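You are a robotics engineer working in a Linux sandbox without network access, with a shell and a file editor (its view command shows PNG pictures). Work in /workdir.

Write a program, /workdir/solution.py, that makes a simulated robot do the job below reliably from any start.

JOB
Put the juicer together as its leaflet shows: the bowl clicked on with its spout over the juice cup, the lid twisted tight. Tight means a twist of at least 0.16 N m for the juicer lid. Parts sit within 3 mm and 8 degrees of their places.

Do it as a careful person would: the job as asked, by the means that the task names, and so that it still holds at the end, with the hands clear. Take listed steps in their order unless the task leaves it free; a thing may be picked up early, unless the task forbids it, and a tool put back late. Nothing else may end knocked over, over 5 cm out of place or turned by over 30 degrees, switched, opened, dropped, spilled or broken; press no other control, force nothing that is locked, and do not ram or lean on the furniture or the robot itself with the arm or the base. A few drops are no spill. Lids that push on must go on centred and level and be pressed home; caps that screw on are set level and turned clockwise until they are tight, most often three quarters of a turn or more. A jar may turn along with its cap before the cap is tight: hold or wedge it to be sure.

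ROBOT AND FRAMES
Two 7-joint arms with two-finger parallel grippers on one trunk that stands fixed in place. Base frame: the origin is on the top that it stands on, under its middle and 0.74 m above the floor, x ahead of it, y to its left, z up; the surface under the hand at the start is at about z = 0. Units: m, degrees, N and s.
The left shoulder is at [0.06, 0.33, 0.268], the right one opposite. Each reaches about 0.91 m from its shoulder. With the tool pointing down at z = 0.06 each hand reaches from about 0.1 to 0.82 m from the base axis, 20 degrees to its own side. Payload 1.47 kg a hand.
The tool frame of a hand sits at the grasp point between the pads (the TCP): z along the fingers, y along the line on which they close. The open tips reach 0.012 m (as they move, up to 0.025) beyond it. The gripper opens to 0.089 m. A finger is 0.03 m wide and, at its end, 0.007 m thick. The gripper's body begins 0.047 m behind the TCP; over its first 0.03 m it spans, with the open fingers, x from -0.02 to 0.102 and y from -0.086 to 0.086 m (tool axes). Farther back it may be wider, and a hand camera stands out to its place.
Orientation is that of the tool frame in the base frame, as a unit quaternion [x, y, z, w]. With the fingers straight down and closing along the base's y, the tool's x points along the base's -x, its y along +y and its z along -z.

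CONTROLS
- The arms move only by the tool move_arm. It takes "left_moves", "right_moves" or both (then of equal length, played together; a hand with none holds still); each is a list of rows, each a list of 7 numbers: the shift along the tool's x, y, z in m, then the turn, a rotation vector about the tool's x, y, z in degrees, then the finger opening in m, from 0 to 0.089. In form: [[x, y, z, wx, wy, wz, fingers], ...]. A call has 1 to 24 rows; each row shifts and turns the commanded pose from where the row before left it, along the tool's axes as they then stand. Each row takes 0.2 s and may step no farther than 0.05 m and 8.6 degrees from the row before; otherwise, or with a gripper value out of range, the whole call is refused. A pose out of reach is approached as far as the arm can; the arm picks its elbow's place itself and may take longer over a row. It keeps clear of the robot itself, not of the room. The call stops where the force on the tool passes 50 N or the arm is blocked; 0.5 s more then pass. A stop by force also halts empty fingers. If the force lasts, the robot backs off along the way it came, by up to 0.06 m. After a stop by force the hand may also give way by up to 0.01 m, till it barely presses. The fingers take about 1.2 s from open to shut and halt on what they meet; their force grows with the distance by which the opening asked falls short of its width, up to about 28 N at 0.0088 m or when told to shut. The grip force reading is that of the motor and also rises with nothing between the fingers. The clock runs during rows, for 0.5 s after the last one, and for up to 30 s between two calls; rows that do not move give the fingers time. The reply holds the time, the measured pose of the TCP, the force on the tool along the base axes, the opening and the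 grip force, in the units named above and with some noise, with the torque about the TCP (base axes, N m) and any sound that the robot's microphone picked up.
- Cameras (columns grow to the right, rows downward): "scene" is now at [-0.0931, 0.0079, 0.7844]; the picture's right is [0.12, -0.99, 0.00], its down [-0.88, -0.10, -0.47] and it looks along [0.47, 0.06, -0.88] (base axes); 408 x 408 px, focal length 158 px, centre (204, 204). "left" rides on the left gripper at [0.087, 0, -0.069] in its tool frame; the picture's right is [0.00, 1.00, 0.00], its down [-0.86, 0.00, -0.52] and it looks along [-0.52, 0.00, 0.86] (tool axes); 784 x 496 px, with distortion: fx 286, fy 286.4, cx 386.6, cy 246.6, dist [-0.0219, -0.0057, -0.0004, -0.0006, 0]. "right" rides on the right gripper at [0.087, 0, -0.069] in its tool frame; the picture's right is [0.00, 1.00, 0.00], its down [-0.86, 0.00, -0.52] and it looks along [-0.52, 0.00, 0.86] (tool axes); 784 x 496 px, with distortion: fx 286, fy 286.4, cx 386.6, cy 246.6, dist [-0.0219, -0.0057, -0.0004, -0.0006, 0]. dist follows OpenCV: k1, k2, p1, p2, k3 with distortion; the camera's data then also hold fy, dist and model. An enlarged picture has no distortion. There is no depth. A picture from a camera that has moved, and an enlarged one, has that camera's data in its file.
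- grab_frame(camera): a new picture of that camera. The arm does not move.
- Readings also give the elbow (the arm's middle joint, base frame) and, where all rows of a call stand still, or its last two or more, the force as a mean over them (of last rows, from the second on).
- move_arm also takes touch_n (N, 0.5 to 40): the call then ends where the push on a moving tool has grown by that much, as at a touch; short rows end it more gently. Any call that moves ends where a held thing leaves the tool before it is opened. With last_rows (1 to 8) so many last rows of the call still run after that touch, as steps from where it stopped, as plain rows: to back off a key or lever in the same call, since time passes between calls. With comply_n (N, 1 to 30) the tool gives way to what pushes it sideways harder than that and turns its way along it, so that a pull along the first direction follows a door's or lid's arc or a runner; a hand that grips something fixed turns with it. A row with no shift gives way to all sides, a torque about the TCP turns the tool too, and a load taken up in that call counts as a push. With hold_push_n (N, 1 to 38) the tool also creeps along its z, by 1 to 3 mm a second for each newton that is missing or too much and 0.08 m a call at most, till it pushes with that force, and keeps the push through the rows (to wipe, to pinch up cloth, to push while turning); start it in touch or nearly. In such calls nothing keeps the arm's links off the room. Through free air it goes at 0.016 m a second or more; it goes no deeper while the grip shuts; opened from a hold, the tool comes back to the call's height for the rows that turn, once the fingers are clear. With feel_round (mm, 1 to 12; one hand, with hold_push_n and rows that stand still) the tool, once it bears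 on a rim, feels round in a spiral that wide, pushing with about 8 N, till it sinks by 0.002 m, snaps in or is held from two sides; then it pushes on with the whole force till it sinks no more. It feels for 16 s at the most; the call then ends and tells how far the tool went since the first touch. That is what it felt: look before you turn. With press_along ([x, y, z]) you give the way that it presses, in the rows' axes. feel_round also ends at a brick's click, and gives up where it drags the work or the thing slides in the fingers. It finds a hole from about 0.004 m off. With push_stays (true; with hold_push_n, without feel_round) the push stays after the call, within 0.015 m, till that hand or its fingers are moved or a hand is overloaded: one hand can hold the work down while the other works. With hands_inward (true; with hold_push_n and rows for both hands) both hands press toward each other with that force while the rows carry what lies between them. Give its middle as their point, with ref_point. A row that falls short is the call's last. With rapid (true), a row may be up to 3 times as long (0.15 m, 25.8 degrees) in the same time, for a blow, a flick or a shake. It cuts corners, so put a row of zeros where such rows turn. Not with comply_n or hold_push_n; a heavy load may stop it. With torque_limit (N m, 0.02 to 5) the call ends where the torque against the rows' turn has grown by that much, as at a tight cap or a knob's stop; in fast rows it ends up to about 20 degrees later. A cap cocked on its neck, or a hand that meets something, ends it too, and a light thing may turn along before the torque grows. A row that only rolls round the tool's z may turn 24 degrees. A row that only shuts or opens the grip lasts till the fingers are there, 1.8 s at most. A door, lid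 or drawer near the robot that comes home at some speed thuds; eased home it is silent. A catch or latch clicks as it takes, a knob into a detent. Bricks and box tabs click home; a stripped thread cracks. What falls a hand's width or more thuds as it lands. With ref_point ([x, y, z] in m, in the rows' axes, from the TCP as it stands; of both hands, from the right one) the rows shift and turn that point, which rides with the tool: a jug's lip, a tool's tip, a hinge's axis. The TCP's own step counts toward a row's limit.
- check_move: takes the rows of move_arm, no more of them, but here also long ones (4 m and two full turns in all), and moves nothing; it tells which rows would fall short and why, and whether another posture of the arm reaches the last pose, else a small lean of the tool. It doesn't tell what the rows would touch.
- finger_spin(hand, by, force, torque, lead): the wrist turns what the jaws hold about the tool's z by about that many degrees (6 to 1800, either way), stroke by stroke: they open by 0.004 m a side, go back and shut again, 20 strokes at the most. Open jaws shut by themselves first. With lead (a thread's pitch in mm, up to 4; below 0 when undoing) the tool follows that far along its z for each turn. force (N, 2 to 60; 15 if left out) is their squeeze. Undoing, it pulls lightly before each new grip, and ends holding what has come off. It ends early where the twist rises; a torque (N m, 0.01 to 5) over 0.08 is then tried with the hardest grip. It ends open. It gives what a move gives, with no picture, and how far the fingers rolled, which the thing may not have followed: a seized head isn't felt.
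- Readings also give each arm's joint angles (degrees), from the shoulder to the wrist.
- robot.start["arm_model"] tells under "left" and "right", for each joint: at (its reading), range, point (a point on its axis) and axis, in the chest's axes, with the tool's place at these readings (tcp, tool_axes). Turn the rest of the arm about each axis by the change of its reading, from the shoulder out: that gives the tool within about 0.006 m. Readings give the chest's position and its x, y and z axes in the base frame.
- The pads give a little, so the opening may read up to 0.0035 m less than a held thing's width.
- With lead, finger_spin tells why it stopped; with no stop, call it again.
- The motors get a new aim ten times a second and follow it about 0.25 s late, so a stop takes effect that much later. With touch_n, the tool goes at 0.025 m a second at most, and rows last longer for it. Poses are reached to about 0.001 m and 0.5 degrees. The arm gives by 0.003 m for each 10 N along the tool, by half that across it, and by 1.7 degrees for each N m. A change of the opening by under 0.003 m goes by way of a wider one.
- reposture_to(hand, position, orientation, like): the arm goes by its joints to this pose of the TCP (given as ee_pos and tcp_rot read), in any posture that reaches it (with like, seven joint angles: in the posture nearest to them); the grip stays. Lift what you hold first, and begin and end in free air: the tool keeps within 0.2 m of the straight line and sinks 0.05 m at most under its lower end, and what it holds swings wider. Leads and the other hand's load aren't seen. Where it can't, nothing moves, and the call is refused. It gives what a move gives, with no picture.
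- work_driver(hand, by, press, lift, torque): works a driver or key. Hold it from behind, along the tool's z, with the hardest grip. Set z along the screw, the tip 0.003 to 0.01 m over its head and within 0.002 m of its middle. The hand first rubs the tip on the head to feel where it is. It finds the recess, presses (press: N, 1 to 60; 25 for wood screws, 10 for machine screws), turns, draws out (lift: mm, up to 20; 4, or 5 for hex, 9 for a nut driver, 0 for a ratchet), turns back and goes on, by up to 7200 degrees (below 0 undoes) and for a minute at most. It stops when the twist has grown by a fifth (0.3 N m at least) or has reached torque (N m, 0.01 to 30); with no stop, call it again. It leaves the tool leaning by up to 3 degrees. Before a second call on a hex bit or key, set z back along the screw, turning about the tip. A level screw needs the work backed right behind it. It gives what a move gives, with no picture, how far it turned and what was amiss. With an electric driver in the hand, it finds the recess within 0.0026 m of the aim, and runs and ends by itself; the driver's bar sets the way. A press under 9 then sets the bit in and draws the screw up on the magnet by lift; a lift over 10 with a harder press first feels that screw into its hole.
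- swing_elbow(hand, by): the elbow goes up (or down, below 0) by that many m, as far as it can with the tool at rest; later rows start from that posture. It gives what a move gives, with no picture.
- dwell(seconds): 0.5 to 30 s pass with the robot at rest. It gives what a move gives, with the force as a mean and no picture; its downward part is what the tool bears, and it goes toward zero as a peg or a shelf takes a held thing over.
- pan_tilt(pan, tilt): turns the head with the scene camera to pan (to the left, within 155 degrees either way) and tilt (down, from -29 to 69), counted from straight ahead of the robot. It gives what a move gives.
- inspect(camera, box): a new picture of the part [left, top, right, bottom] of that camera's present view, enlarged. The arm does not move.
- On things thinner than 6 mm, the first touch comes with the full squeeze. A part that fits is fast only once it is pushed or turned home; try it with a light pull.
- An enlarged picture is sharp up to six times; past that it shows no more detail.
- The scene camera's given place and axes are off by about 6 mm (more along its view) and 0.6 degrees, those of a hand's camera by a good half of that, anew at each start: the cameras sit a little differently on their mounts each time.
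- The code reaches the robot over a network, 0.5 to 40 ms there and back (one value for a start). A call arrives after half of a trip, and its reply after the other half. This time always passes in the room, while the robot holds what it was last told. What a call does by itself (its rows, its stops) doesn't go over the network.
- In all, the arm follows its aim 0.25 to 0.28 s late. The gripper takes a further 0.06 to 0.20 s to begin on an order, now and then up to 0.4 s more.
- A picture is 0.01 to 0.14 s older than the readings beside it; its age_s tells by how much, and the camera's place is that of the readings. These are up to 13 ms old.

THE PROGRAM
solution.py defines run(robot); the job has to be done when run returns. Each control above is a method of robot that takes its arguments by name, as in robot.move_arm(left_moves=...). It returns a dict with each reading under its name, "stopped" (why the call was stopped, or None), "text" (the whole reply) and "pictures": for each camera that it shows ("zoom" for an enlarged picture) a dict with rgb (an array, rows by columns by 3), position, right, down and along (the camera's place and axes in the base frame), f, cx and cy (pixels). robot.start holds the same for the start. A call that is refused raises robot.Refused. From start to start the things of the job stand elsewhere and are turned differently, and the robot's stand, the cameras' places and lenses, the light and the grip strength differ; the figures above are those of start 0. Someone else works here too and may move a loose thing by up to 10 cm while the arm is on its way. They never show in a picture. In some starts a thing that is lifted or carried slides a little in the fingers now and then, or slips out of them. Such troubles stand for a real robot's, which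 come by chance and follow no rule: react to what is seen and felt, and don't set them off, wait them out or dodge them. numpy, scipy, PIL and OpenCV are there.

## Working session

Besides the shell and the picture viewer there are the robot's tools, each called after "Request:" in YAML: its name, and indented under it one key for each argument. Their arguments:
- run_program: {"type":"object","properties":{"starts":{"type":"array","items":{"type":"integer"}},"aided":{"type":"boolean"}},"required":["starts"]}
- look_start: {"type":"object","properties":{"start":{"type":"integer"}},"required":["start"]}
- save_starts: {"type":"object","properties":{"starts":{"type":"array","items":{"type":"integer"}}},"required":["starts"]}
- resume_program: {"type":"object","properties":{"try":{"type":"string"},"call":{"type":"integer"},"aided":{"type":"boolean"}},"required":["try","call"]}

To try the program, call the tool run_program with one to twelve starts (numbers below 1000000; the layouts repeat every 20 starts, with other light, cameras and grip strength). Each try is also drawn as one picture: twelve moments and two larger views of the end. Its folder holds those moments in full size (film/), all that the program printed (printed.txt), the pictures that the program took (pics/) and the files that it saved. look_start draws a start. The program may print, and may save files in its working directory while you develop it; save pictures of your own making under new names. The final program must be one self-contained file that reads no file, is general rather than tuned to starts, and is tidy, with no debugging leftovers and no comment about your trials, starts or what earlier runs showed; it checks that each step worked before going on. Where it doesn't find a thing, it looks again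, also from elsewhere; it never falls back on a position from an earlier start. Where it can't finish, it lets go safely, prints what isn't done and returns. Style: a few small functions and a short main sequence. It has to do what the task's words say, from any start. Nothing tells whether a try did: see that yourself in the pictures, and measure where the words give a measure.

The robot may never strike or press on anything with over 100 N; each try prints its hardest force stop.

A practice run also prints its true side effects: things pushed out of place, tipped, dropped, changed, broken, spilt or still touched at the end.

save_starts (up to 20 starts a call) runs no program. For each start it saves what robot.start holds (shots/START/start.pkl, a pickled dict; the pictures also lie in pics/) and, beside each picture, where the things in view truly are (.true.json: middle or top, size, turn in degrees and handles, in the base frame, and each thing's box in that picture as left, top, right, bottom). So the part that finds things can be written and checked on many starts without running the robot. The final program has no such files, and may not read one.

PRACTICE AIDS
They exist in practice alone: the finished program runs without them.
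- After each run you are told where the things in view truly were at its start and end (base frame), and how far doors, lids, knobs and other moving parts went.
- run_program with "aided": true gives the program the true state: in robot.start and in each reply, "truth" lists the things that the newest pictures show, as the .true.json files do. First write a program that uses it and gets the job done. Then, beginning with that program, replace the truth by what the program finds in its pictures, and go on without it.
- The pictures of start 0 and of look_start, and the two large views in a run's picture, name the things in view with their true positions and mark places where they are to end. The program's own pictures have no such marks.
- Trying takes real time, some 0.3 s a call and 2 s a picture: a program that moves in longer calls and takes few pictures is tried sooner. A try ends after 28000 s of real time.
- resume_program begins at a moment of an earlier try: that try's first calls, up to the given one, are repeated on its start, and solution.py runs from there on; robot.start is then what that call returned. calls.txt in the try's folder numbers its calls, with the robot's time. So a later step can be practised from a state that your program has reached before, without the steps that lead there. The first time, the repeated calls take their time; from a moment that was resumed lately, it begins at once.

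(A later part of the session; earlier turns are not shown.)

```bash
cd /workdir && cat src/e_arm.py
```

```text
# ---------------------------------------------------------------- keeping clear

SHOULDERS = {"left": np.array([0.06, 0.33, 0.268]), "right": np.array([0.06, -0.33, 0.268])}
ROBOT_POSTS = [(0.06, 0.33, 0.065, 1.0), (0.06, -0.33, 0.065, 1.0), (0.0, 0.0, 0.07, 1.0)]
UNSEEN_HEIGHT = 0.13    # taken for whatever stands beyond the outermost things


def tip_reach(opening):
    """How far the finger tips stand out beyond the TCP."""
    return np.interp(opening, [0, 0.02, 0.045, 0.06, 0.07, 0.08, 0.089],
                     [0.0245, 0.025, 0.0235, 0.021, 0.0185, 0.0155, 0.012])


def finger_points(opening, side):
    tip, pad = tip_reach(opening), opening / 2
    profile = [(pad, tip), (pad + 0.0065, tip), (pad + 0.013, tip - 0.01), (pad + 0.022, -0.018),
               (0.045 + 0.45 * opening, -0.04), (pad, tip - 0.04)]
    return np.array([(x, side * y, z) for y, z in profile for x in (-0.015, 0, 0.015)])


def hand_points(opening):
    """Points on the outside of fingers, body, camera and wrist, in the tool frame."""
    body = grid([-0.03, 0, 0.035], [-0.053, 0, 0.053], [-0.047, -0.1])
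    camera = grid([0.05, 0.07, 0.107], [-0.02, 0, 0.02], [-0.056, -0.1])
    box = grid([-0.058], [-0.02, 0, 0.02], [-0.083, -0.125])
    wrist = grid([-0.045, 0, 0.045], [-0.045, 0, 0.045], [-0.17, -0.25])
    return np.vstack([finger_points(opening, 1), finger_points(opening, -1), body, camera, box, wrist])


def posts(name, pose):
    """Rows (x, y, radius, top) of upright cylinders that cover a thing."""
    tilt = tilt_of(pose)
    rows = []
    for x, y, radius, top in SHAPES[name].bulk:
        for z in (top,) if tilt < 0.2 else (0.2 * top, 0.8 * top):
            place = apply(pose, np.array([[x, y, z]]))[0]
            rows.append((*place[:2], radius, place[2] + radius * np.sin(tilt) + (tilt >= 0.2) * 0.2 * top * abs(np.cos(tilt))))
    return rows


class Room:
    """What a hand has to keep clear of, as upright obstacles that each have a height."""

    def __init__(self, things, sides):
        self.posts = np.array(ROBOT_POSTS + [row for name, pose in things.items() for row in posts(name, pose)])
        self.card, self.sides = things.get(LEAFLET, pose_of(x=2.0)), sides
        self.stairs = np.arange(8) / 8
        self.tops = np.r_[self.posts[:, 3], CARD_HEIGHT * (self.stairs + 1 / 8), UNSEEN_HEIGHT, 1.0]

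    def beside(self, points):
        """How far each point is beside each obstacle: the things, the leaflet's slope, the unseen sides, the back."""
        x, y = points[..., :1], points[..., 1:2]
        things = np.hypot(x - self.posts[:, 0], y - self.posts[:, 1]) - self.posts[:, 2]
        on_card = apply(inv(self.card), points)
        card = np.maximum(CARD_FRONT + (CARD_RIDGE - CARD_FRONT) * self.stairs - on_card[..., :1],
                          abs(on_card[..., 1:2]) - CARD_SIDE - 0.005)
        return np.concatenate([things, card, np.minimum(y - self.sides[0], self.sides[1] - y),
                               CARD_BACK - on_card[..., :1]], -1)

    def clearance(self, points):
        """For each set of points, its least distance from anything; the table counts less strictly."""
        return np.minimum(np.maximum(self.beside(points), points[..., 2:] - self.tops).min((-1, -2)),
                          5 * (points[..., 2].min(-1) - 0.006))

    def lowest(self, way, points, floor, margins):
        """For each pose at height 0, how far up it has to go to pass over all that comes within the margin."""
        points = apply(way, points)
        below = np.where(self.beside(points) < margins[:, None, None], self.tops + 0.026, floor).max(-1)
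        return (np.maximum(below, floor) - points[..., 2]).max(-1)


# ---------------------------------------------------------------- the arms

CAMERA = pose_of(0.087, 0, -0.069) @ lean(-31.15 * DEG) @ spin(90 * DEG)
WRIST_RANGE, WRIST_LENGTH = 130 * DEG, 0.247
CRUISE_HEIGHT = 0.42
GIVE = 0.00012      # how far the hand yields for each N of a push from the side


def rows_along(way, opening):
    return [[*map(float, (*step[:3, 3], *turn_of(step) / DEG, opening))] for step in inv(way[:-1]) @ way[1:]]


def evenly(way, step):
    """Poses along a way that lie at most one step and 7 degrees apart."""
    turns = Rotation.from_matrix(way[:, :3, :3])
    sizes = np.maximum(gap(way[:-1], way[1:]) / step, (turns[:-1].inv() * turns[1:]).magnitude() / (7 * DEG))
    along = np.r_[0, np.cumsum(sizes + 1e-6)]
    marks = np.linspace(0, along[-1], int(along[-1]) + 2)
    return pose_of(*(np.interp(marks, along, way[:, i, 3]) for i in range(3)), Slerp(along, turns)(marks).as_rotvec())


class Arm:
    """One arm with its gripper and camera."""

    def __init__(self, robot, side, sounds):
        self.robot, self.side, self.shoulder, self.sounds = robot, side, SHOULDERS[side], sounds
        self.reply = robot.start
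        self.opening = min(0.089, self.read("grip_width"))
        self.aim, self.mount = self.pose, np.zeros(6)
        self.load = self.site = self.grip = None    # the part in the hand, where it is held, the tool in its frame

    def call(self, control, **arguments):
        reply = getattr(self.robot, control)(**arguments)
        self.sounds.append(str(reply.get("heard")))
        return reply

    def read(self, name):
        return self.reply[f"{self.side}_{name}"]

    @property
    def pose(self):
        return pose_of(*self.read("ee_pos"), Rotation.from_quat(self.read("tcp_rot")).as_rotvec())

    @property
    def load_pose(self):
        return self.pose @ inv(self.grip)

    @property
    def points(self):
        """Points on the outside of the hand and of what it holds, in the tool frame."""
        load = [apply(inv(self.grip), hull(self.load))] if self.load else []
        return np.vstack([hand_points(self.opening), *load])

    def forearm(self, poses):
        """For each tool pose, points under the forearm near the wrist."""
        roots = backed(poses, WRIST_LENGTH)[:, None, :3, 3]
        sag = 0.04 + 0.1 * np.sin(tilt_of(poses))
        points = roots + np.array([[0.05], [0.2]]) * (self.shoulder - roots) - np.outer(sag, [0, 0, 1])[:, None]
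        return (points[:, None] + grid(*[[-0.03, 0.03]] * 2, [0])[:, None]).reshape(len(poses), -1, 3)

    def holds(self):
        return 0.4 * self.site.width < self.read("grip_width") < self.site.width + 0.008

    def wrist(self, poses):
        """The wrist's turn from the middle of its range, where the camera points away from the shoulder."""
        out = poses[..., :2, 3] - self.shoulder[:2]
        return wrap(yaw_of(poses @ DOWN) - np.arctan2(out[..., 1], out[..., 0]) - np.pi)

    def reaches(self, poses):
        root = backed(poses, WRIST_LENGTH)[..., :3, 3] - self.shoulder
        out = np.hypot(root[..., 0], root[..., 1]) - 0.076
        stretch = np.hypot(out, root[..., 2])
        return ((out > 0.06) & (stretch > 0.125) & (stretch < 0.62) & (abs(self.wrist(poses)) < WRIST_RANGE)
                & (poses[..., 2, 2] < -np.cos(70 * DEG)))

    def confirms(self, *goals):
        """Asks the robot whether the arm gets to these poses, one after the other."""
        way = [self.pose]
        for goal in goals:
            between = self.sweep(way[-1], goal, (0, 0))[7::8]
            between[:, 2, 3] = np.linspace(way[-1][2, 3], goal[2, 3], len(between) + 1)[1:]
            way += list(between)
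        return "short" not in self.call("check_move", **{f"{self.side}_moves": rows_along(np.array(way), 0.04)})["text"]

    def send(self, way, **options):
        """Runs one call along the way and keeps track of the commanded pose; tells why it stopped, or None."""
        self.reply = self.call("move_arm", **{f"{self.side}_moves": rows_along(way, self.opening)}, **options)
        error = inv(way[-1]) @ self.pose
        shift, turn = error[:3, 3], turn_of(error)
        astray = self.reply["stopped"] or "hold_push_n" in options or np.linalg.norm([*shift, *0.1 * turn]) > 0.003
        self.aim = self.pose if astray else way[-1] @ pose_of(*0.3 * shift, 0.3 * turn)
        if self.load and not self.holds():
            name, self.load = self.load, None
            raise Mishap(f"the {name} has left the fingers")
        return self.reply["stopped"]

    def move(self, *way, step=0.04, **options):
        """Moves through the poses; tells why it stopped, or None."""
        stop = None
        while len(way) and not stop:
            way = evenly(np.array([self.aim, *way]), step)
            stop, way = self.send(way[:25], **options), way[25:]
        return stop

    def press(self, force, goal=None):
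        """Bears straight down with this force, on the spot or on the way to a pose, yielding to a push from the side."""
        goal = pose_of(*GIVE * np.array(self.read("force")[:2])) @ (self.aim if goal is None else goal)
        way = evenly(np.array([self.aim, goal]), 0.01)
        way = np.array([*way, *[goal] * (4 * (len(way) < 3))])
        self.send(way, hold_push_n=force, press_along=[float(value) for value in -self.aim[2, :3]])

    def fingers(self, opening):
        self.opening = opening
        self.send(np.array([self.aim] * 2))

    def let_go(self):
        """Opens the fingers a little, without flinging the part, and draws them back."""
        self.load = None
        for opening in (self.site.width + 0.006, self.site.width + 0.016):
            if opening > self.opening:
                self.fingers(opening)
        self.move(backed(self.aim, 0.06), step=0.02)

    def lift_elbow(self):
        """Swings the elbow back up where it has drifted off to the side."""
        out, elbow = self.pose[:2, 3] - self.shoulder[:2], self.read("elbow") - self.shoulder
        if abs(out[0] * elbow[1] - out[1] * elbow[0]) > 0.08 * np.linalg.norm(out) and self.pose[2, 2] < -0.9:
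            with suppress(self.robot.Refused):
                self.reply = self.call("swing_elbow", hand=self.side, by=0.3)

    def sweep(self, start, goal, bends):
        """Poses at height 0 from start to goal, bent sideways, round the shoulder and within the wrist's range."""
        ends = np.array([start, goal])
        out = ends[:, :2, 3] - self.shoulder[:2]
        wrists = self.wrist(ends)
        leans = [turn_of(end) for end in inv(spin(yaw_of(ends @ DOWN)) @ DOWN) @ ends]
        ahead, t = out[1] - out[0], np.linspace(0, 1, 40)[:, None]
        at = out[0] + t * ahead + (bends[0] * np.sin(np.pi * t) + bends[1] * np.sin(2 * np.pi * t)) * ahead[::-1] * [-1, 1]
        at *= np.maximum(1, min(0.22, *np.linalg.norm(out, axis=1)) / np.linalg.norm(at, axis=1, keepdims=True))
        yaws = np.arctan2(at[:, 1], at[:, 0]) + np.pi + np.linspace(*wrists, len(t))
        return pose_of(*(at + self.shoulder[:2]).T) @ spin(yaws) @ DOWN @ pose_of(turn=np.linspace(*leans, len(t)))

    def route(self, goal, room, bends):
        """A way to the goal that is no higher than it has to be with a load, and well up without one."""
        way, points = self.sweep(self.pose, goal, bends), self.points
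        gone = np.r_[0, np.cumsum(gap(way[:-1], way[1:]))]
        margins = np.minimum(0.02, 0.004 + 0.3 * np.minimum(gone, gone[-1] - gone))
        heights = maximum_filter1d(room.lowest(way, points, 0.028 if self.load else UNSEEN_HEIGHT, margins), 3)
        if not self.load:
            heights = np.maximum(heights, np.linspace(self.pose[2, 3], goal[2, 3], len(way)))
        heights = np.minimum(heights, CRUISE_HEIGHT)
        heights[:2], heights[-3:] = np.maximum(heights[:2], self.pose[2, 3]), np.maximum(heights[-3:], goal[2, 3])
        way[:, 2, 3] = heights
        drop = apply(way, points)[..., 2].min(-1)
        return way, (drop[1:] * np.diff(gone)).sum() + 0.03 * abs(np.diff(heights)).sum() + 0.01 * (~self.reaches(way)).sum()

    def travel(self, goal, room):
        """Goes to the goal past all things."""
        bends = grid(span(0.4, 0.1), span(0.1, 0.1)) if self.load else [(0, 0)]
        way, _ = min((self.route(goal, room, bend) for bend in bends), key=lambda route: route[1])
        step = 0.025 if self.load else 0.04
        stop = (gap(self.pose, way[0]) > 0.005 and self.move(way[0], step=step)) or self.move(*way[1:], step=step)
        if not stop:
            self.lift_elbow()
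            stop = gap(self.pose, goal) > 0.004 and self.move(goal, step=step)
        if stop or gap(self.pose, goal) > 0.012:
            raise Mishap(f"the {self.side} hand did not get through")

    def look(self, points, margin=0.0):
        """An enlarged picture of these points, in which the fingers count as hiding what lies behind them."""
        points = (points[:, None] + grid(*[[-margin, margin]] * 2, [0])).reshape(-1, 3)
        seen = apply(inv(self.pose @ CAMERA), points)
        pixels = np.array([386.6, 246.6]) + 286 * seen[:, :2] / np.maximum(seen[:, 2:], 0.02)
        size = np.array([784, 496])
        low, high = np.clip(pixels.min(0), 0, size), np.clip(pixels.max(0), 0, size)
        extent = size * np.clip(((high - low) / size).max(), 1 / 6, 1)
        corner = np.clip((low + high - extent) / 2, 0, size - extent)
        return self.picture([int(value) for value in (*corner, *corner + extent)])

    def picture(self, box):
        view = View(self.call("inspect", camera=self.side, box=box)["pictures"]["zoom"], self.mount)
        for side in (1, -1):
            view.cover(apply(self.pose, finger_points(self.read("grip_width"), side)))
        return view
```

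```bash
cd /workdir && cat src/f_job.py src/z_main.py
```

```text
# ---------------------------------------------------------------- where everything is

LOOKOUTS = [(0.43, 0.38, 8), (0.30, 0.2, 8), (0.33, 0.5, -10)]      # x, distance from the middle, lean in degrees
HOVER = 0.03                                                        # how far over the juicer's opening a part is brought


class Scene:
    """Keeps track of the things with the cameras."""

    def __init__(self, robot):
        self.robot, self.sounds = robot, []
        self.arms = [Arm(robot, side, self.sounds) for side in SHOULDERS]
        self.things, self.mounted, self.recognised, self.flat_spots = {}, [], [], []
        self.sides, self.tight, self.uncalibrated = (0.0, 0.0), False, []

    @property
    def clicked(self):
        """Whether the bowl has been heard to snap on, and not to pop off since."""
        heard = " ".join(self.sounds)
        return heard.rfind("snap") > heard.rfind("pop")

    def room(self, *without):
        return Room({name: pose for name, pose in self.things.items() if name not in without}, self.sides)

    def seat(self, name):
        return self.things[BASE] @ pose_of(*STEPS[name].seat)

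    @property
    def guide(self):
        """The uppermost part that shows where the juicer's axis is."""
        return next((name for name in (LID, BOWL) if name in self.mounted), BASE)

    def place(self, name, pose):
        """Notes where a thing is; the juicer goes with its guide."""
        if name == self.guide:
            heading = yaw_of(self.things[BASE] if name == LID else pose)
            self.things[BASE] = pose_of(*(pose @ pose_of(z=SHAPES[name].height))[:2, 3]) @ spin(heading)
            self.things.update({part: self.seat(part) for part in self.mounted})
        else:
            self.things[name] = pose
        for _, y, radius, _ in posts(name, pose):
            self.sides = min(self.sides[0], y - radius - 0.04), max(self.sides[1], y + radius + 0.04)

    def park(self, arm, lookout=LOOKOUTS[0]):
        x, aside, angle = lookout
        goal = pose_of(x, 0.08 + aside * np.sign(arm.shoulder[1]), CRUISE_HEIGHT) @ spin(np.pi) @ DOWN @ lean(angle * DEG)
        if gap(arm.pose, goal) > 0.02:
            arm.travel(goal, self.room())

    def make_way(self, arm):
        self.park(next(other for other in self.arms if other is not arm))

    def overview(self, lookout):
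        """Pictures of the table from the head and from both hands, which stay at the lookout."""
        for arm in self.arms:
            self.park(arm)
        half = min(203, int(0.7 * self.robot.start["pictures"]["scene"]["f"]))
        views = [View(self.robot.inspect(camera="scene", box=[204 - half] * 2 + [204 + half] * 2)["pictures"]["zoom"])]
        for arm in self.arms:
            views[0].cover(arm.shoulder + grid(*[[-0.06, 0.06]] * 2, [-0.26, 0.3]))
            with suppress(Mishap):
                self.park(arm, lookout)
            views.append(arm.picture([110, 0, 674, 357]))
        self.recognised = []
        return views

    def candidates(self, name, views, reach):
        """Poses and scores for a thing where it was (reach 0), within reach of there, or anywhere (reach None)."""
        known = self.things.get(name)
        if known is None and reach is not None:
            return []
        if reach == 0:
            return [search_around(name, views, known, COARSE)]
        if name == LEAFLET:
            return [find_leaflet(views)]
        area = TABLE if reach is None else (known[:2, 3], (reach, reach))
        if name == self.guide:
            return [search(SHAPES[name], views, strewn(pose_of(z=STEPS[name].seat[2] if name in STEPS else 0), *area, 40000), FLAT)]
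        return search_table(name, views, area, COARSE)

    def examine(self, name, pose, settled):
        """A candidate's pose and score by enlarged pictures from both hands; other stances are tried unless it is settled."""
        views = [arm.look(apply(pose, hull(name)), 0.025) for arm in self.arms]
        for view, part in product(views, self.recognised):
            view.cover(apply(self.things[part], hull(part)), 0.005)
        finds = [search_around(name, views, pose, FINE)]
        if not settled:
            finds = search_table(name, views, (pivot(pose, SHAPES[name].height / 2)[:2, 3], (0.02, 0.02)), FINE)
        return max(finds, key=lambda find: find[1])

    def recognise(self, name, views, reach, least):
        """Notes where a thing is if it shows well enough, and hides it from the search for the others."""
        for pose, value in self.candidates(name, views, reach):
            if name != LEAFLET and value > 0.2 and (reach != 0 or value < SURE_SCORE):
                pose, value = self.examine(name, pose, reach == 0 or name == self.guide)
            if value > (0.3 if name == LEAFLET else least):
                break
        else:
            return False
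        if reach != 0 or gap(pose, self.things[name]) > 0.008:
            self.place(name, pose)
            if name == BASE:
                self.uncalibrated = list(self.arms)
        parts = [BASE, *self.mounted] if name == self.guide else [name]
        self.recognised += parts
        for view, part in product(views, parts):
            view.cover(apply(self.things[part], hull(part)), 0.005)
        return True

    def survey(self, needed):
        """Finds the things anew, looking from other places too while a needed one is missing; gives the missing ones."""
        wanted = [self.guide if name == BASE else name for name in SEARCH_ORDER if name not in self.mounted]
        missing = set(needed)
        for least, lookout in product((FAIR_SCORE, LEAST_SCORE), LOOKOUTS):
            views, unseen = self.overview(lookout), wanted
            for reach in (0, 0.17, None):
                unseen = [name for name in unseen if not self.recognise(name, views, reach, least)]
            missing &= set(unseen)
            if not missing:
                break
        for arm in self.arms:
            self.park(arm)
        return missing

    def sight(self, arm, name):
        """Measures a loose thing from close by; gives the view and the pose."""
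        known = self.things[name]
        shape = crown(name) if known[2, 3] > 0.09 else SHAPES[name]
        view = arm.look(apply(known, hull(name)), 0.02)
        pose, share = measure(name, shape, view, known, ASKEW)
        if name == BOWL:
            pose, share = measure(name, shape, view, headed(view, pose, np.pi), ASKEW)
        if tilt_of(pose) < 6 * DEG:
            level, level_share = fit(shape, view, raised(upright(pose), pose[2, 3]), STANDING)
            if level_share > share - 0.1:
                pose = level
        if share < LEAST_SHARE:
            raise Mishap(f"the {name} is not where it was")
        return view, right_way_round(shape, view, pose) if name in (CUP, CAGE) else pose

    def calibrate(self, arm):
        """Looks at the base from four sides, to learn where it is and how the hand's camera sits."""
        self.make_way(arm)
        out = self.things[BASE][:2, 3] - arm.shoulder[:2]
        sightings = []
        for wrist, height, aside in ((-100, 0.29, 0.07), (-35, 0.21, -0.04), (35, 0.29, -0.08), (100, 0.21, 0.04)):
            goals = (pose_of(*(arm.shoulder[:2] + np.outer(np.linspace(1, 0.7, 16), out)).T, height)
                     @ spin(np.arctan2(out[1], out[0]) + np.pi + wrist * DEG) @ DOWN @ pose_of(y=aside))
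            with suppress(Mishap):
                arm.travel(goals[arm.reaches(goals).argmax()], self.room())
            sightings.append(self.sight(arm, BASE))
        mount, pose, share = calibrate(*zip(*sightings))
        if share < 0.55:
            raise Mishap("the views of the base do not agree")
        arm.mount = mount
        self.place(BASE, pose)

    def get_bearings(self):
        for arm in self.arms:
            arm.move(raised(arm.pose, 0.4 - arm.pose[2, 3]))
        self.robot.pan_tilt(pan=8, tilt=55)
        missing = self.survey(SHAPES)
        if missing:
            raise Trouble(f"the {' and the '.join(missing)} cannot be found")
        self.flat_spots = [self.things[name][:2, 3] for name in STEPS]

    def measure_base(self):
        """Calibrates both hands on the base, where it has been found anew."""
        for _ in range(10):
            if not self.uncalibrated:
                return
            try:
                self.calibrate(self.uncalibrated[0])
                del self.uncalibrated[0]
            except Mishap:
                self.survey([BASE])
        raise Trouble("the base cannot be measured")

    def see_load(self, arm):
        """Measures how the part sits in the fingers."""
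        name, expected = arm.load, arm.load_pose
        view = arm.look(apply(expected, hull(name)), 0.02)
        pads = arm.pose @ pose_of(z=tip_reach(arm.site.width) - 0.008)
        pose, share = measure(name, SHAPES[name], view, expected, PINCHED if arm.site.wall else GRIPPED, pads)
        if share < 0.4:
            raise Mishap(f"the {name} cannot be made out in the fingers")
        arm.grip = inv(pose) @ arm.pose

    def see_juicer(self, view):
        """Measures the juicer's axis in a view; tells whether it showed."""
        name, known = self.guide, self.things[self.guide]
        pose, share = measure(name, SHAPES[name], view, known, GUIDING)
        if share > 0.4:
            self.place(name, aligned(pose, known))
        return share > 0.4

    def size_up(self, arm, hover):
        """Measures the juicer from beside it, where the load does not hide it, with the hand turned as it will be."""
        guide, load = self.things[self.guide], hover @ inv(arm.grip)
        over = pose_of(*(guide - load)[:2, 3], max(0.0, SHAPES[BASE].height + HOVER - load[2, 3])) @ hover
        goals = pose_of(*apply(spin(yaw_of(hover @ DOWN)), grid([0.045], [-0.1, 0.1], [0])).T) @ over
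        merits = merit(arm, goals, arm.points, self.room(arm.load), 0.0) - 0.1 * gap(goals, guide)
        arm.travel(goals[merits.argmax()], self.room(arm.load))
        view = arm.look(apply(guide, hull(self.guide)), 0.015)
        view.cover(apply(arm.load_pose, hull(arm.load)), 0.003)
        if not self.see_juicer(view):
            raise Mishap("the juicer is not where it was")

    def see_on_juicer(self, arm, name):
        """Looks for a part in or on the juicer; gives its pose, or None."""
        shape, seat = crown(name), self.seat(name)
        above = raised(seat, SHAPES[name].height + 0.07) @ TURNS @ DOWN
        if gap(arm.pose, above[0]) > 0.06 or arm.pose[2, 3] < above[0, 2, 3] - 0.04:
            arm.travel(above[abs(arm.wrist(above) - arm.wrist(arm.pose)).argmin()], self.room())
        view = arm.look(apply(seat, hull(name)), 0.025)
        if name not in (CUP, BOWL, LID):
            self.see_juicer(view)
            seat = self.seat(name)
        pose, share = measure(name, shape, view, seat, SEATED, pivot(seat, shape.height))
        if share < (0.76 if name == PUSHER else LEAST_SHARE) or tint_score(shape, [view], pose[None], True)[0] < 0.25:
            return None
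        if name == SIEVE and pose[2, 3] < seat[2, 3] + 0.012:
            return None if cage_is_empty(view, seat) else leaning_sieve(view, seat)
        return pose


# ---------------------------------------------------------------- choosing grips and places

PRESSED = BOWL, LID, PUSHER


def grips(site):
    """Tool poses, in the part's frame, that put the pads on this site."""
    for angle in {sign * degrees * DEG for degrees in site.leans for sign in (1, -1)}:
        corner, inset = (0.015 * np.sin(2 * angle), 0) if site.wall else (0, 0.01 * abs(np.sin(angle)))
        for side in {site.wall, -site.wall}:
            yield pose_of(0, side, site.z) @ DOWN @ lean(angle) @ pose_of(corner, 0, inset - tip_reach(site.width))


def merit(arm, tools, points, room, headroom):
    """How good tool poses are: within reach, with these points clear of things, upright, and far from the wrist's stop."""
    merits = np.full(len(tools), -1.0)
    usable = arm.reaches(tools) & arm.reaches(raised(tools, headroom)) & arm.reaches(backed(tools, 0.06))
    if usable.any():
        tools = tools[usable]
        merits[usable] = (np.minimum(room.clearance(np.hstack([apply(tools, points), arm.forearm(tools)])), 0.03)
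                          - 0.004 * (arm.wrist(tools) / WRIST_RANGE) ** 2 - 0.02 * gap(tools, pose_of(*arm.shoulder))
                          - 0.012 * np.arccos(np.minimum(1, -tools[:, 2, 2])))
    return merits


def best_seat(scene, arm, name, site, grip):
    """The merit of putting a part in with this grip, and its pose at the lowest point."""
    step = STEPS[name]
    poses = raised(scene.seat(name), step.rest - step.seat[2]) @ (TURNS[:1] if name == BOWL else TURNS)
    room = scene.room(name, *([] if name == BOWL else scene.mounted))
    merits = merit(arm, poses @ grip, hand_points(site.opening), room, step.top + HOVER - step.rest)
    if name == LID:
        merits += 0.01 * arm.wrist(poses @ grip)
    usable = site is step.sites[0] and grip[2, 2] < -np.cos(22 * DEG)
    return merits.max() if usable else -1.0, poses[merits.argmax()]


def free_spots(scene, name):
    """Level places for a part: on the bare table before the leaflet, or where a part has stood."""
    bare = apply(scene.things[LEAFLET], grid(np.arange(-0.36, -0.14, 0.035), span(0.14, 0.035), [0]))[:, :2]
    spots = np.vstack([bare[bare[:, 0] > 0.17], scene.flat_spots])
    space = scene.room(name).beside(np.c_[spots, 0 * spots[:, 0]]).min(1) - np.hypot(*hull(name).T[:2]).max()
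    return spots[space > min(0.025, space.max() - 0.005)]


def best_spot(scene, arm, name, site, grip, tilt):
    """The merit of setting a part down with this grip and this tilt of its axis, and its pose there."""
    rolls = resting(name, tilt)
    stance = rolls[(rolls @ grip)[:, 2, 2].argmin()]
    poses = (pose_of(*free_spots(scene, name).T)[:, None] @ TURNS[::2] @ stance).reshape(-1, 4, 4)
    merits = merit(arm, poses @ grip, hand_points(site.opening), scene.room(name), 0.05) - 0.03 * gap(poses, scene.seat(name))
    return merits.max(), poses[merits.argmax()]


def table_tilts(name):
    """The tilts at which a part may be let go on the table: upright, so that it rights itself, or lying."""
    shape = SHAPES[name]
    return 0.0, 0.35 * np.arctan2(min(ring[0] for ring in shape.rings if ring[0] > 0.015), shape.height / 2), shape.lying


def options(scene, name, failed):
    """For each arm and way to hold a part as it lies, the best grip: (merit, arm, site, grip)."""
    room = scene.room(name)
    for arm in scene.arms:
        for site in STEPS[name].sites:
            for grip in grips(site):
                tools = scene.things[name] @ TURNS @ grip
                merits = merit(arm, tools, hand_points(site.opening), room, 0.05)
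                for tool in failed:
                    merits -= 0.02 * (abs(tools - tool).max((1, 2)) < 0.3)
                if name == BOWL:
                    pinch = (TURNS @ grip)[:, :2, 3]
                    merits[pinch[:, 0] > 0.6 * np.linalg.norm(pinch, axis=1)] = -1.0
                every = name == BOWL and site is STEPS[name].sites[0]
                for index in range(len(TURNS)) if every else [merits.argmax()]:
                    if merits[index] > -0.035:
                        yield merits[index], arm, site, TURNS[index] @ grip


def plan(scene, name, failed):
    """The arm, site and grip that bring a part furthest: into the juicer, else upright, else onto its side."""
    picks = list(options(scene, name, failed))
    for tilt in (None, *table_tilts(name)):
        plans = []
        for pick, *choice in picks:
            put, pose = best_seat(scene, choice[0], name, *choice[1:]) if tilt is None else best_spot(scene, choice[0], name, *choice[1:], tilt)
            if put > -0.035:
                plans.append((min(pick, put) + 0.2 * (pick + put), choice, pose))
        for _, (arm, site, grip), pose in sorted(plans, key=lambda one: -one[0])[:12]:
            scene.make_way(arm)
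            if arm.confirms(backed(scene.things[name] @ grip, 0.07), scene.things[name] @ grip, raised(pose, 0.03) @ grip):
                return arm, site, grip
    raise Trouble(f"no hand can take the {name} where it lies")


# ---------------------------------------------------------------- handling the parts

def pick(scene, arm, name, site, grip):
    """Takes hold of a part, after a close look at it."""
    arm.opening, arm.site = site.opening, site
    known = scene.things[name]
    arm.travel(backed(known @ grip, 0.07), scene.room())
    _, pose = scene.sight(arm, name)
    scene.place(name, pose)
    goal = pose @ grip
    if abs(pose - known)[:3].max() > 0.35 or merit(arm, goal[None], arm.points, scene.room(name), 0.05)[0] < -0.04:
        raise Mishap(f"the {name} lies otherwise than it seemed")
    if any(arm.move(backed(goal, back), step=0.008, touch_n=5) for back in (0.07, 0.035, 0)):
        raise Mishap(f"the fingers met something at the {name}")
    arm.fingers(0.0)
    if not arm.holds():
        raise Mishap(f"the fingers missed the {name}")
    arm.load, arm.grip = name, grip


def put_down(scene, arm):
    """Lowers the held part onto the table, upright if the grip allows it."""
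    name = arm.load
    for tilt in table_tilts(name):
        value, pose = best_spot(scene, arm, name, arm.site, arm.grip, tilt)
        if value > -0.04:
            break
    else:
        raise Trouble(f"there is no place to set the {name} down")
    arm.travel(raised(pose, 0.03) @ arm.grip, scene.room(name))
    with suppress(Mishap):
        scene.see_load(arm)
    arm.move(raised(pose, 0.02) @ arm.grip)
    arm.move(raised(pose, -0.008) @ arm.grip, step=0.003, touch_n=3)


def rest_load(scene, arm):
    """Sees to it that whatever the hand holds rests on something."""
    for _ in range(3):
        with suppress(Mishap):
            if arm.load and not is_seated(scene, arm.load, arm.load_pose):
                put_down(scene, arm)
            return


def lower(scene, arm):
    """Carries the held part over its seat and feels it in; tells whether it got all the way down."""
    name, step = arm.load, STEPS[arm.load]
    turn = pose_of(turn=turn_of(inv(scene.seat(name)) @ best_seat(scene, arm, name, arm.site, arm.grip)[1]))

    def aim(height, aside=(0, 0)):
        return pose_of(*aside, height - step.seat[2]) @ scene.seat(name) @ turn @ arm.grip

    scene.size_up(arm, aim(step.top + HOVER))
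    arm.travel(aim(step.top + HOVER), scene.room(name))
    for height in (step.top + 0.008, step.gate + 0.005):
        scene.see_load(arm)
        if best_seat(scene, arm, name, arm.site, arm.grip)[0] < -0.04:
            raise Mishap(f"the {name} has swung in the fingers")
        if arm.move(aim(max(arm.load_pose[2, 3], step.top + 0.008)), aim(height), step=0.006, touch_n=4):
            return False
    through = max(step.gate - 0.007, step.rest + 0.002)
    for aside in RANDOM.normal(size=(4, 2)) * [[0], [0], [0.0007], [0.0007]]:
        if not arm.move(aim(through, aside), step=0.0015, touch_n=2.5) or arm.load_pose[2, 3] < through + 0.003:
            break
        arm.move(aim(step.gate + 0.004, aside))
        if name == LID and not scene.clicked:       # the bowl came up with it, so it is on the thread
            return True
    else:
        return False
    if name != LID:
        arm.move(aim(step.rest + 0.002 if name in PRESSED else step.seat[2] - 0.008, aside), step=0.003, touch_n=4)
    return arm.load_pose[2, 3] < step.rest + 0.006


def click(scene, arm):
    """Bears down on the held part, working it about in a small spiral, until the bowl is heard to snap on."""
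    middle = arm.pose
    for turn in range(13):
        if not scene.clicked:
            arm.press(10, pose_of(*0.00025 * turn * np.array([np.cos(turn), np.sin(turn)])) @ middle)
    if not scene.clicked:
        raise Mishap("the bowl does not click")


def tighten(scene, arm):
    """Turns the lid clockwise, with a fresh grip where the wrist runs out, until the twist tells that it is tight."""
    turned, twists = 0, [0.0]
    while twists[-1] < 0.3 and min(twists[-6:]) < 0.19:
        if turned > 270:
            arm.move(raised(arm.pose, 0.015), step=0.003, touch_n=2.5)
            raise Mishap("the lid does not get tight")
        if arm.wrist(arm.pose) < -WRIST_RANGE:
            arm.load = None
            arm.fingers(arm.site.opening)
            arm.move(*arm.load_pose @ TURNS[1:13] @ arm.grip)
            arm.fingers(0.0)
            arm.load = LID
        click(scene, arm)
        stroke = 12 if twists[-1] < 0.09 else 4
        arm.press(5, arm.load_pose @ spin(-stroke * DEG) @ arm.grip)
        turned += stroke
        twists.append(arm.read("wrist_torque")[2])
    scene.tight = True


def is_seated(scene, name, pose):
    """Whether a part is in its place; a bowl or lid that lies level and low is, even if the juicer has shifted a little."""
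    middle = pose_of(z=SHAPES[name].height / 2)
    error = inv(scene.seat(name) @ middle) @ pose @ middle
    return (np.hypot(*error[:2, 3]) < {CUP: 0.0025, BOWL: 0.008, LID: 0.012}.get(name, 0.003) and abs(error[2, 3]) < 0.007
            and tilt_of(error) < 4.5 * DEG and (name != BOWL or abs(yaw_of(error)) < 5 * DEG))


def deliver(scene, arm):
    """Puts the held part into the juicer."""
    name = arm.load
    if name == BOWL or not is_seated(scene, name, arm.load_pose):
        arm.move(raised(arm.pose, 0.02), step=0.02)
        if best_seat(scene, arm, name, arm.site, arm.grip)[0] < -0.04:
            raise Mishap(f"the {name} needs another grip")
        if not any(lower(scene, arm) for _ in range(4)):
            raise Mishap(f"the {name} does not go in")
    if name in PRESSED:
        arm.press(4)
        click(scene, arm)
    if name == LID:
        tighten(scene, arm)


def nudge(scene, arm, name, pose):
    """Helps a basket that hangs askew in the bowl into place with the shut fingers."""
    heading = np.arctan2(pose[1, 2], pose[0, 2])
    frame = pose_of(*scene.seat(name)[:3, 3]) @ spin(heading)
    if name == SIEVE and pose[2, 3] < frame[2, 3] + 0.012:
        way = frame @ pose_of(np.array([0, 0, 0.017, 0]), 0, np.array([0.1, 0.038, 0.038, 0.038]))
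    else:
        rim = apply(inv(frame) @ pose_of(*pose[:3, 3]) @ spin(heading) @ lean(tilt_of(pose)), np.array([[-0.044, 0, 0.076]]))[0]
        way = frame @ pose_of(rim[0], 0, np.array([rim[2] + 0.02, 0.076]))
    way = min((way @ spin(turn) @ DOWN @ pose_of(z=-tip_reach(0)) for turn in (0, np.pi)), key=lambda way: abs(arm.wrist(way[0])))
    arm.opening = 0.0
    arm.travel(way[0], scene.room())
    for goal in way[1:]:
        arm.move(goal, step=0.005, touch_n=4)
    arm.opening = arm.site.opening
    arm.move(way[0])


def check(scene, arm, name):
    """Looks at a part that was let go over the juicer; gives its pose there, or None."""
    for _ in range(4):
        pose = scene.see_on_juicer(arm, name)
        if pose is None or name not in (CAGE, SIEVE) or is_seated(scene, name, pose) or tilt_of(pose) > 25 * DEG:
            break
        nudge(scene, arm, name, pose)
    return pose


def attempt(scene, name, failed):
    """Tries once to take a part and put it in, and notes where it was left; gives the arm, with its hand free."""
    arm, site, grip = plan(scene, name, failed)
    failed.append(scene.things[name] @ grip)
    try:
        pick(scene, arm, name, site, grip)
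        failed.clear()
        deliver(scene, arm)
    except Mishap as mishap:
        print(f"{mishap}; trying again")
        rest_load(scene, arm)
    if not failed:
        scene.place(name, arm.load_pose if arm.load else upright(arm.load_pose))
    arm.let_go()
    return arm


def mount(scene, name):
    """Brings one part into its place, wherever it stands or falls on the way."""
    failed = []
    for _ in range(12):
        scene.measure_base()
        arm = attempt(scene, name, failed)
        pose = check(scene, arm, name) if gap(scene.things[name], scene.seat(name)) < 0.05 else None
        if pose is None:
            if not scene.survey([name]):
                continue
            pose = check(scene, arm, name)
        if pose is None:
            raise Trouble(f"the {name} cannot be found")
        if is_seated(scene, name, pose) and (scene.clicked or name not in PRESSED) and (scene.tight or name != LID):
            scene.mounted.append(name)
            scene.place(name, pose if name == scene.guide else scene.seat(name))
            return
        scene.things[name] = pose
    raise Trouble(f"the {name} could not be put in")


def withdraw(scene):
    """Sets down whatever is still held and takes both hands clear."""
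    for arm in scene.arms:
        with suppress(Mishap, Trouble):
            if arm.load:
                rest_load(scene, arm)
                arm.let_go()
            scene.park(arm)


def run(robot):
    scene = Scene(robot)
    try:
        scene.get_bearings()
        for name in STEPS:
            mount(scene, name)
            print(f"the {name} is in place")
    except (Trouble, Mishap, robot.Refused) as trouble:
        print(f"Not done: {', '.join(name for name in STEPS if name not in scene.mounted)}, as {trouble}")
    withdraw(scene)
```

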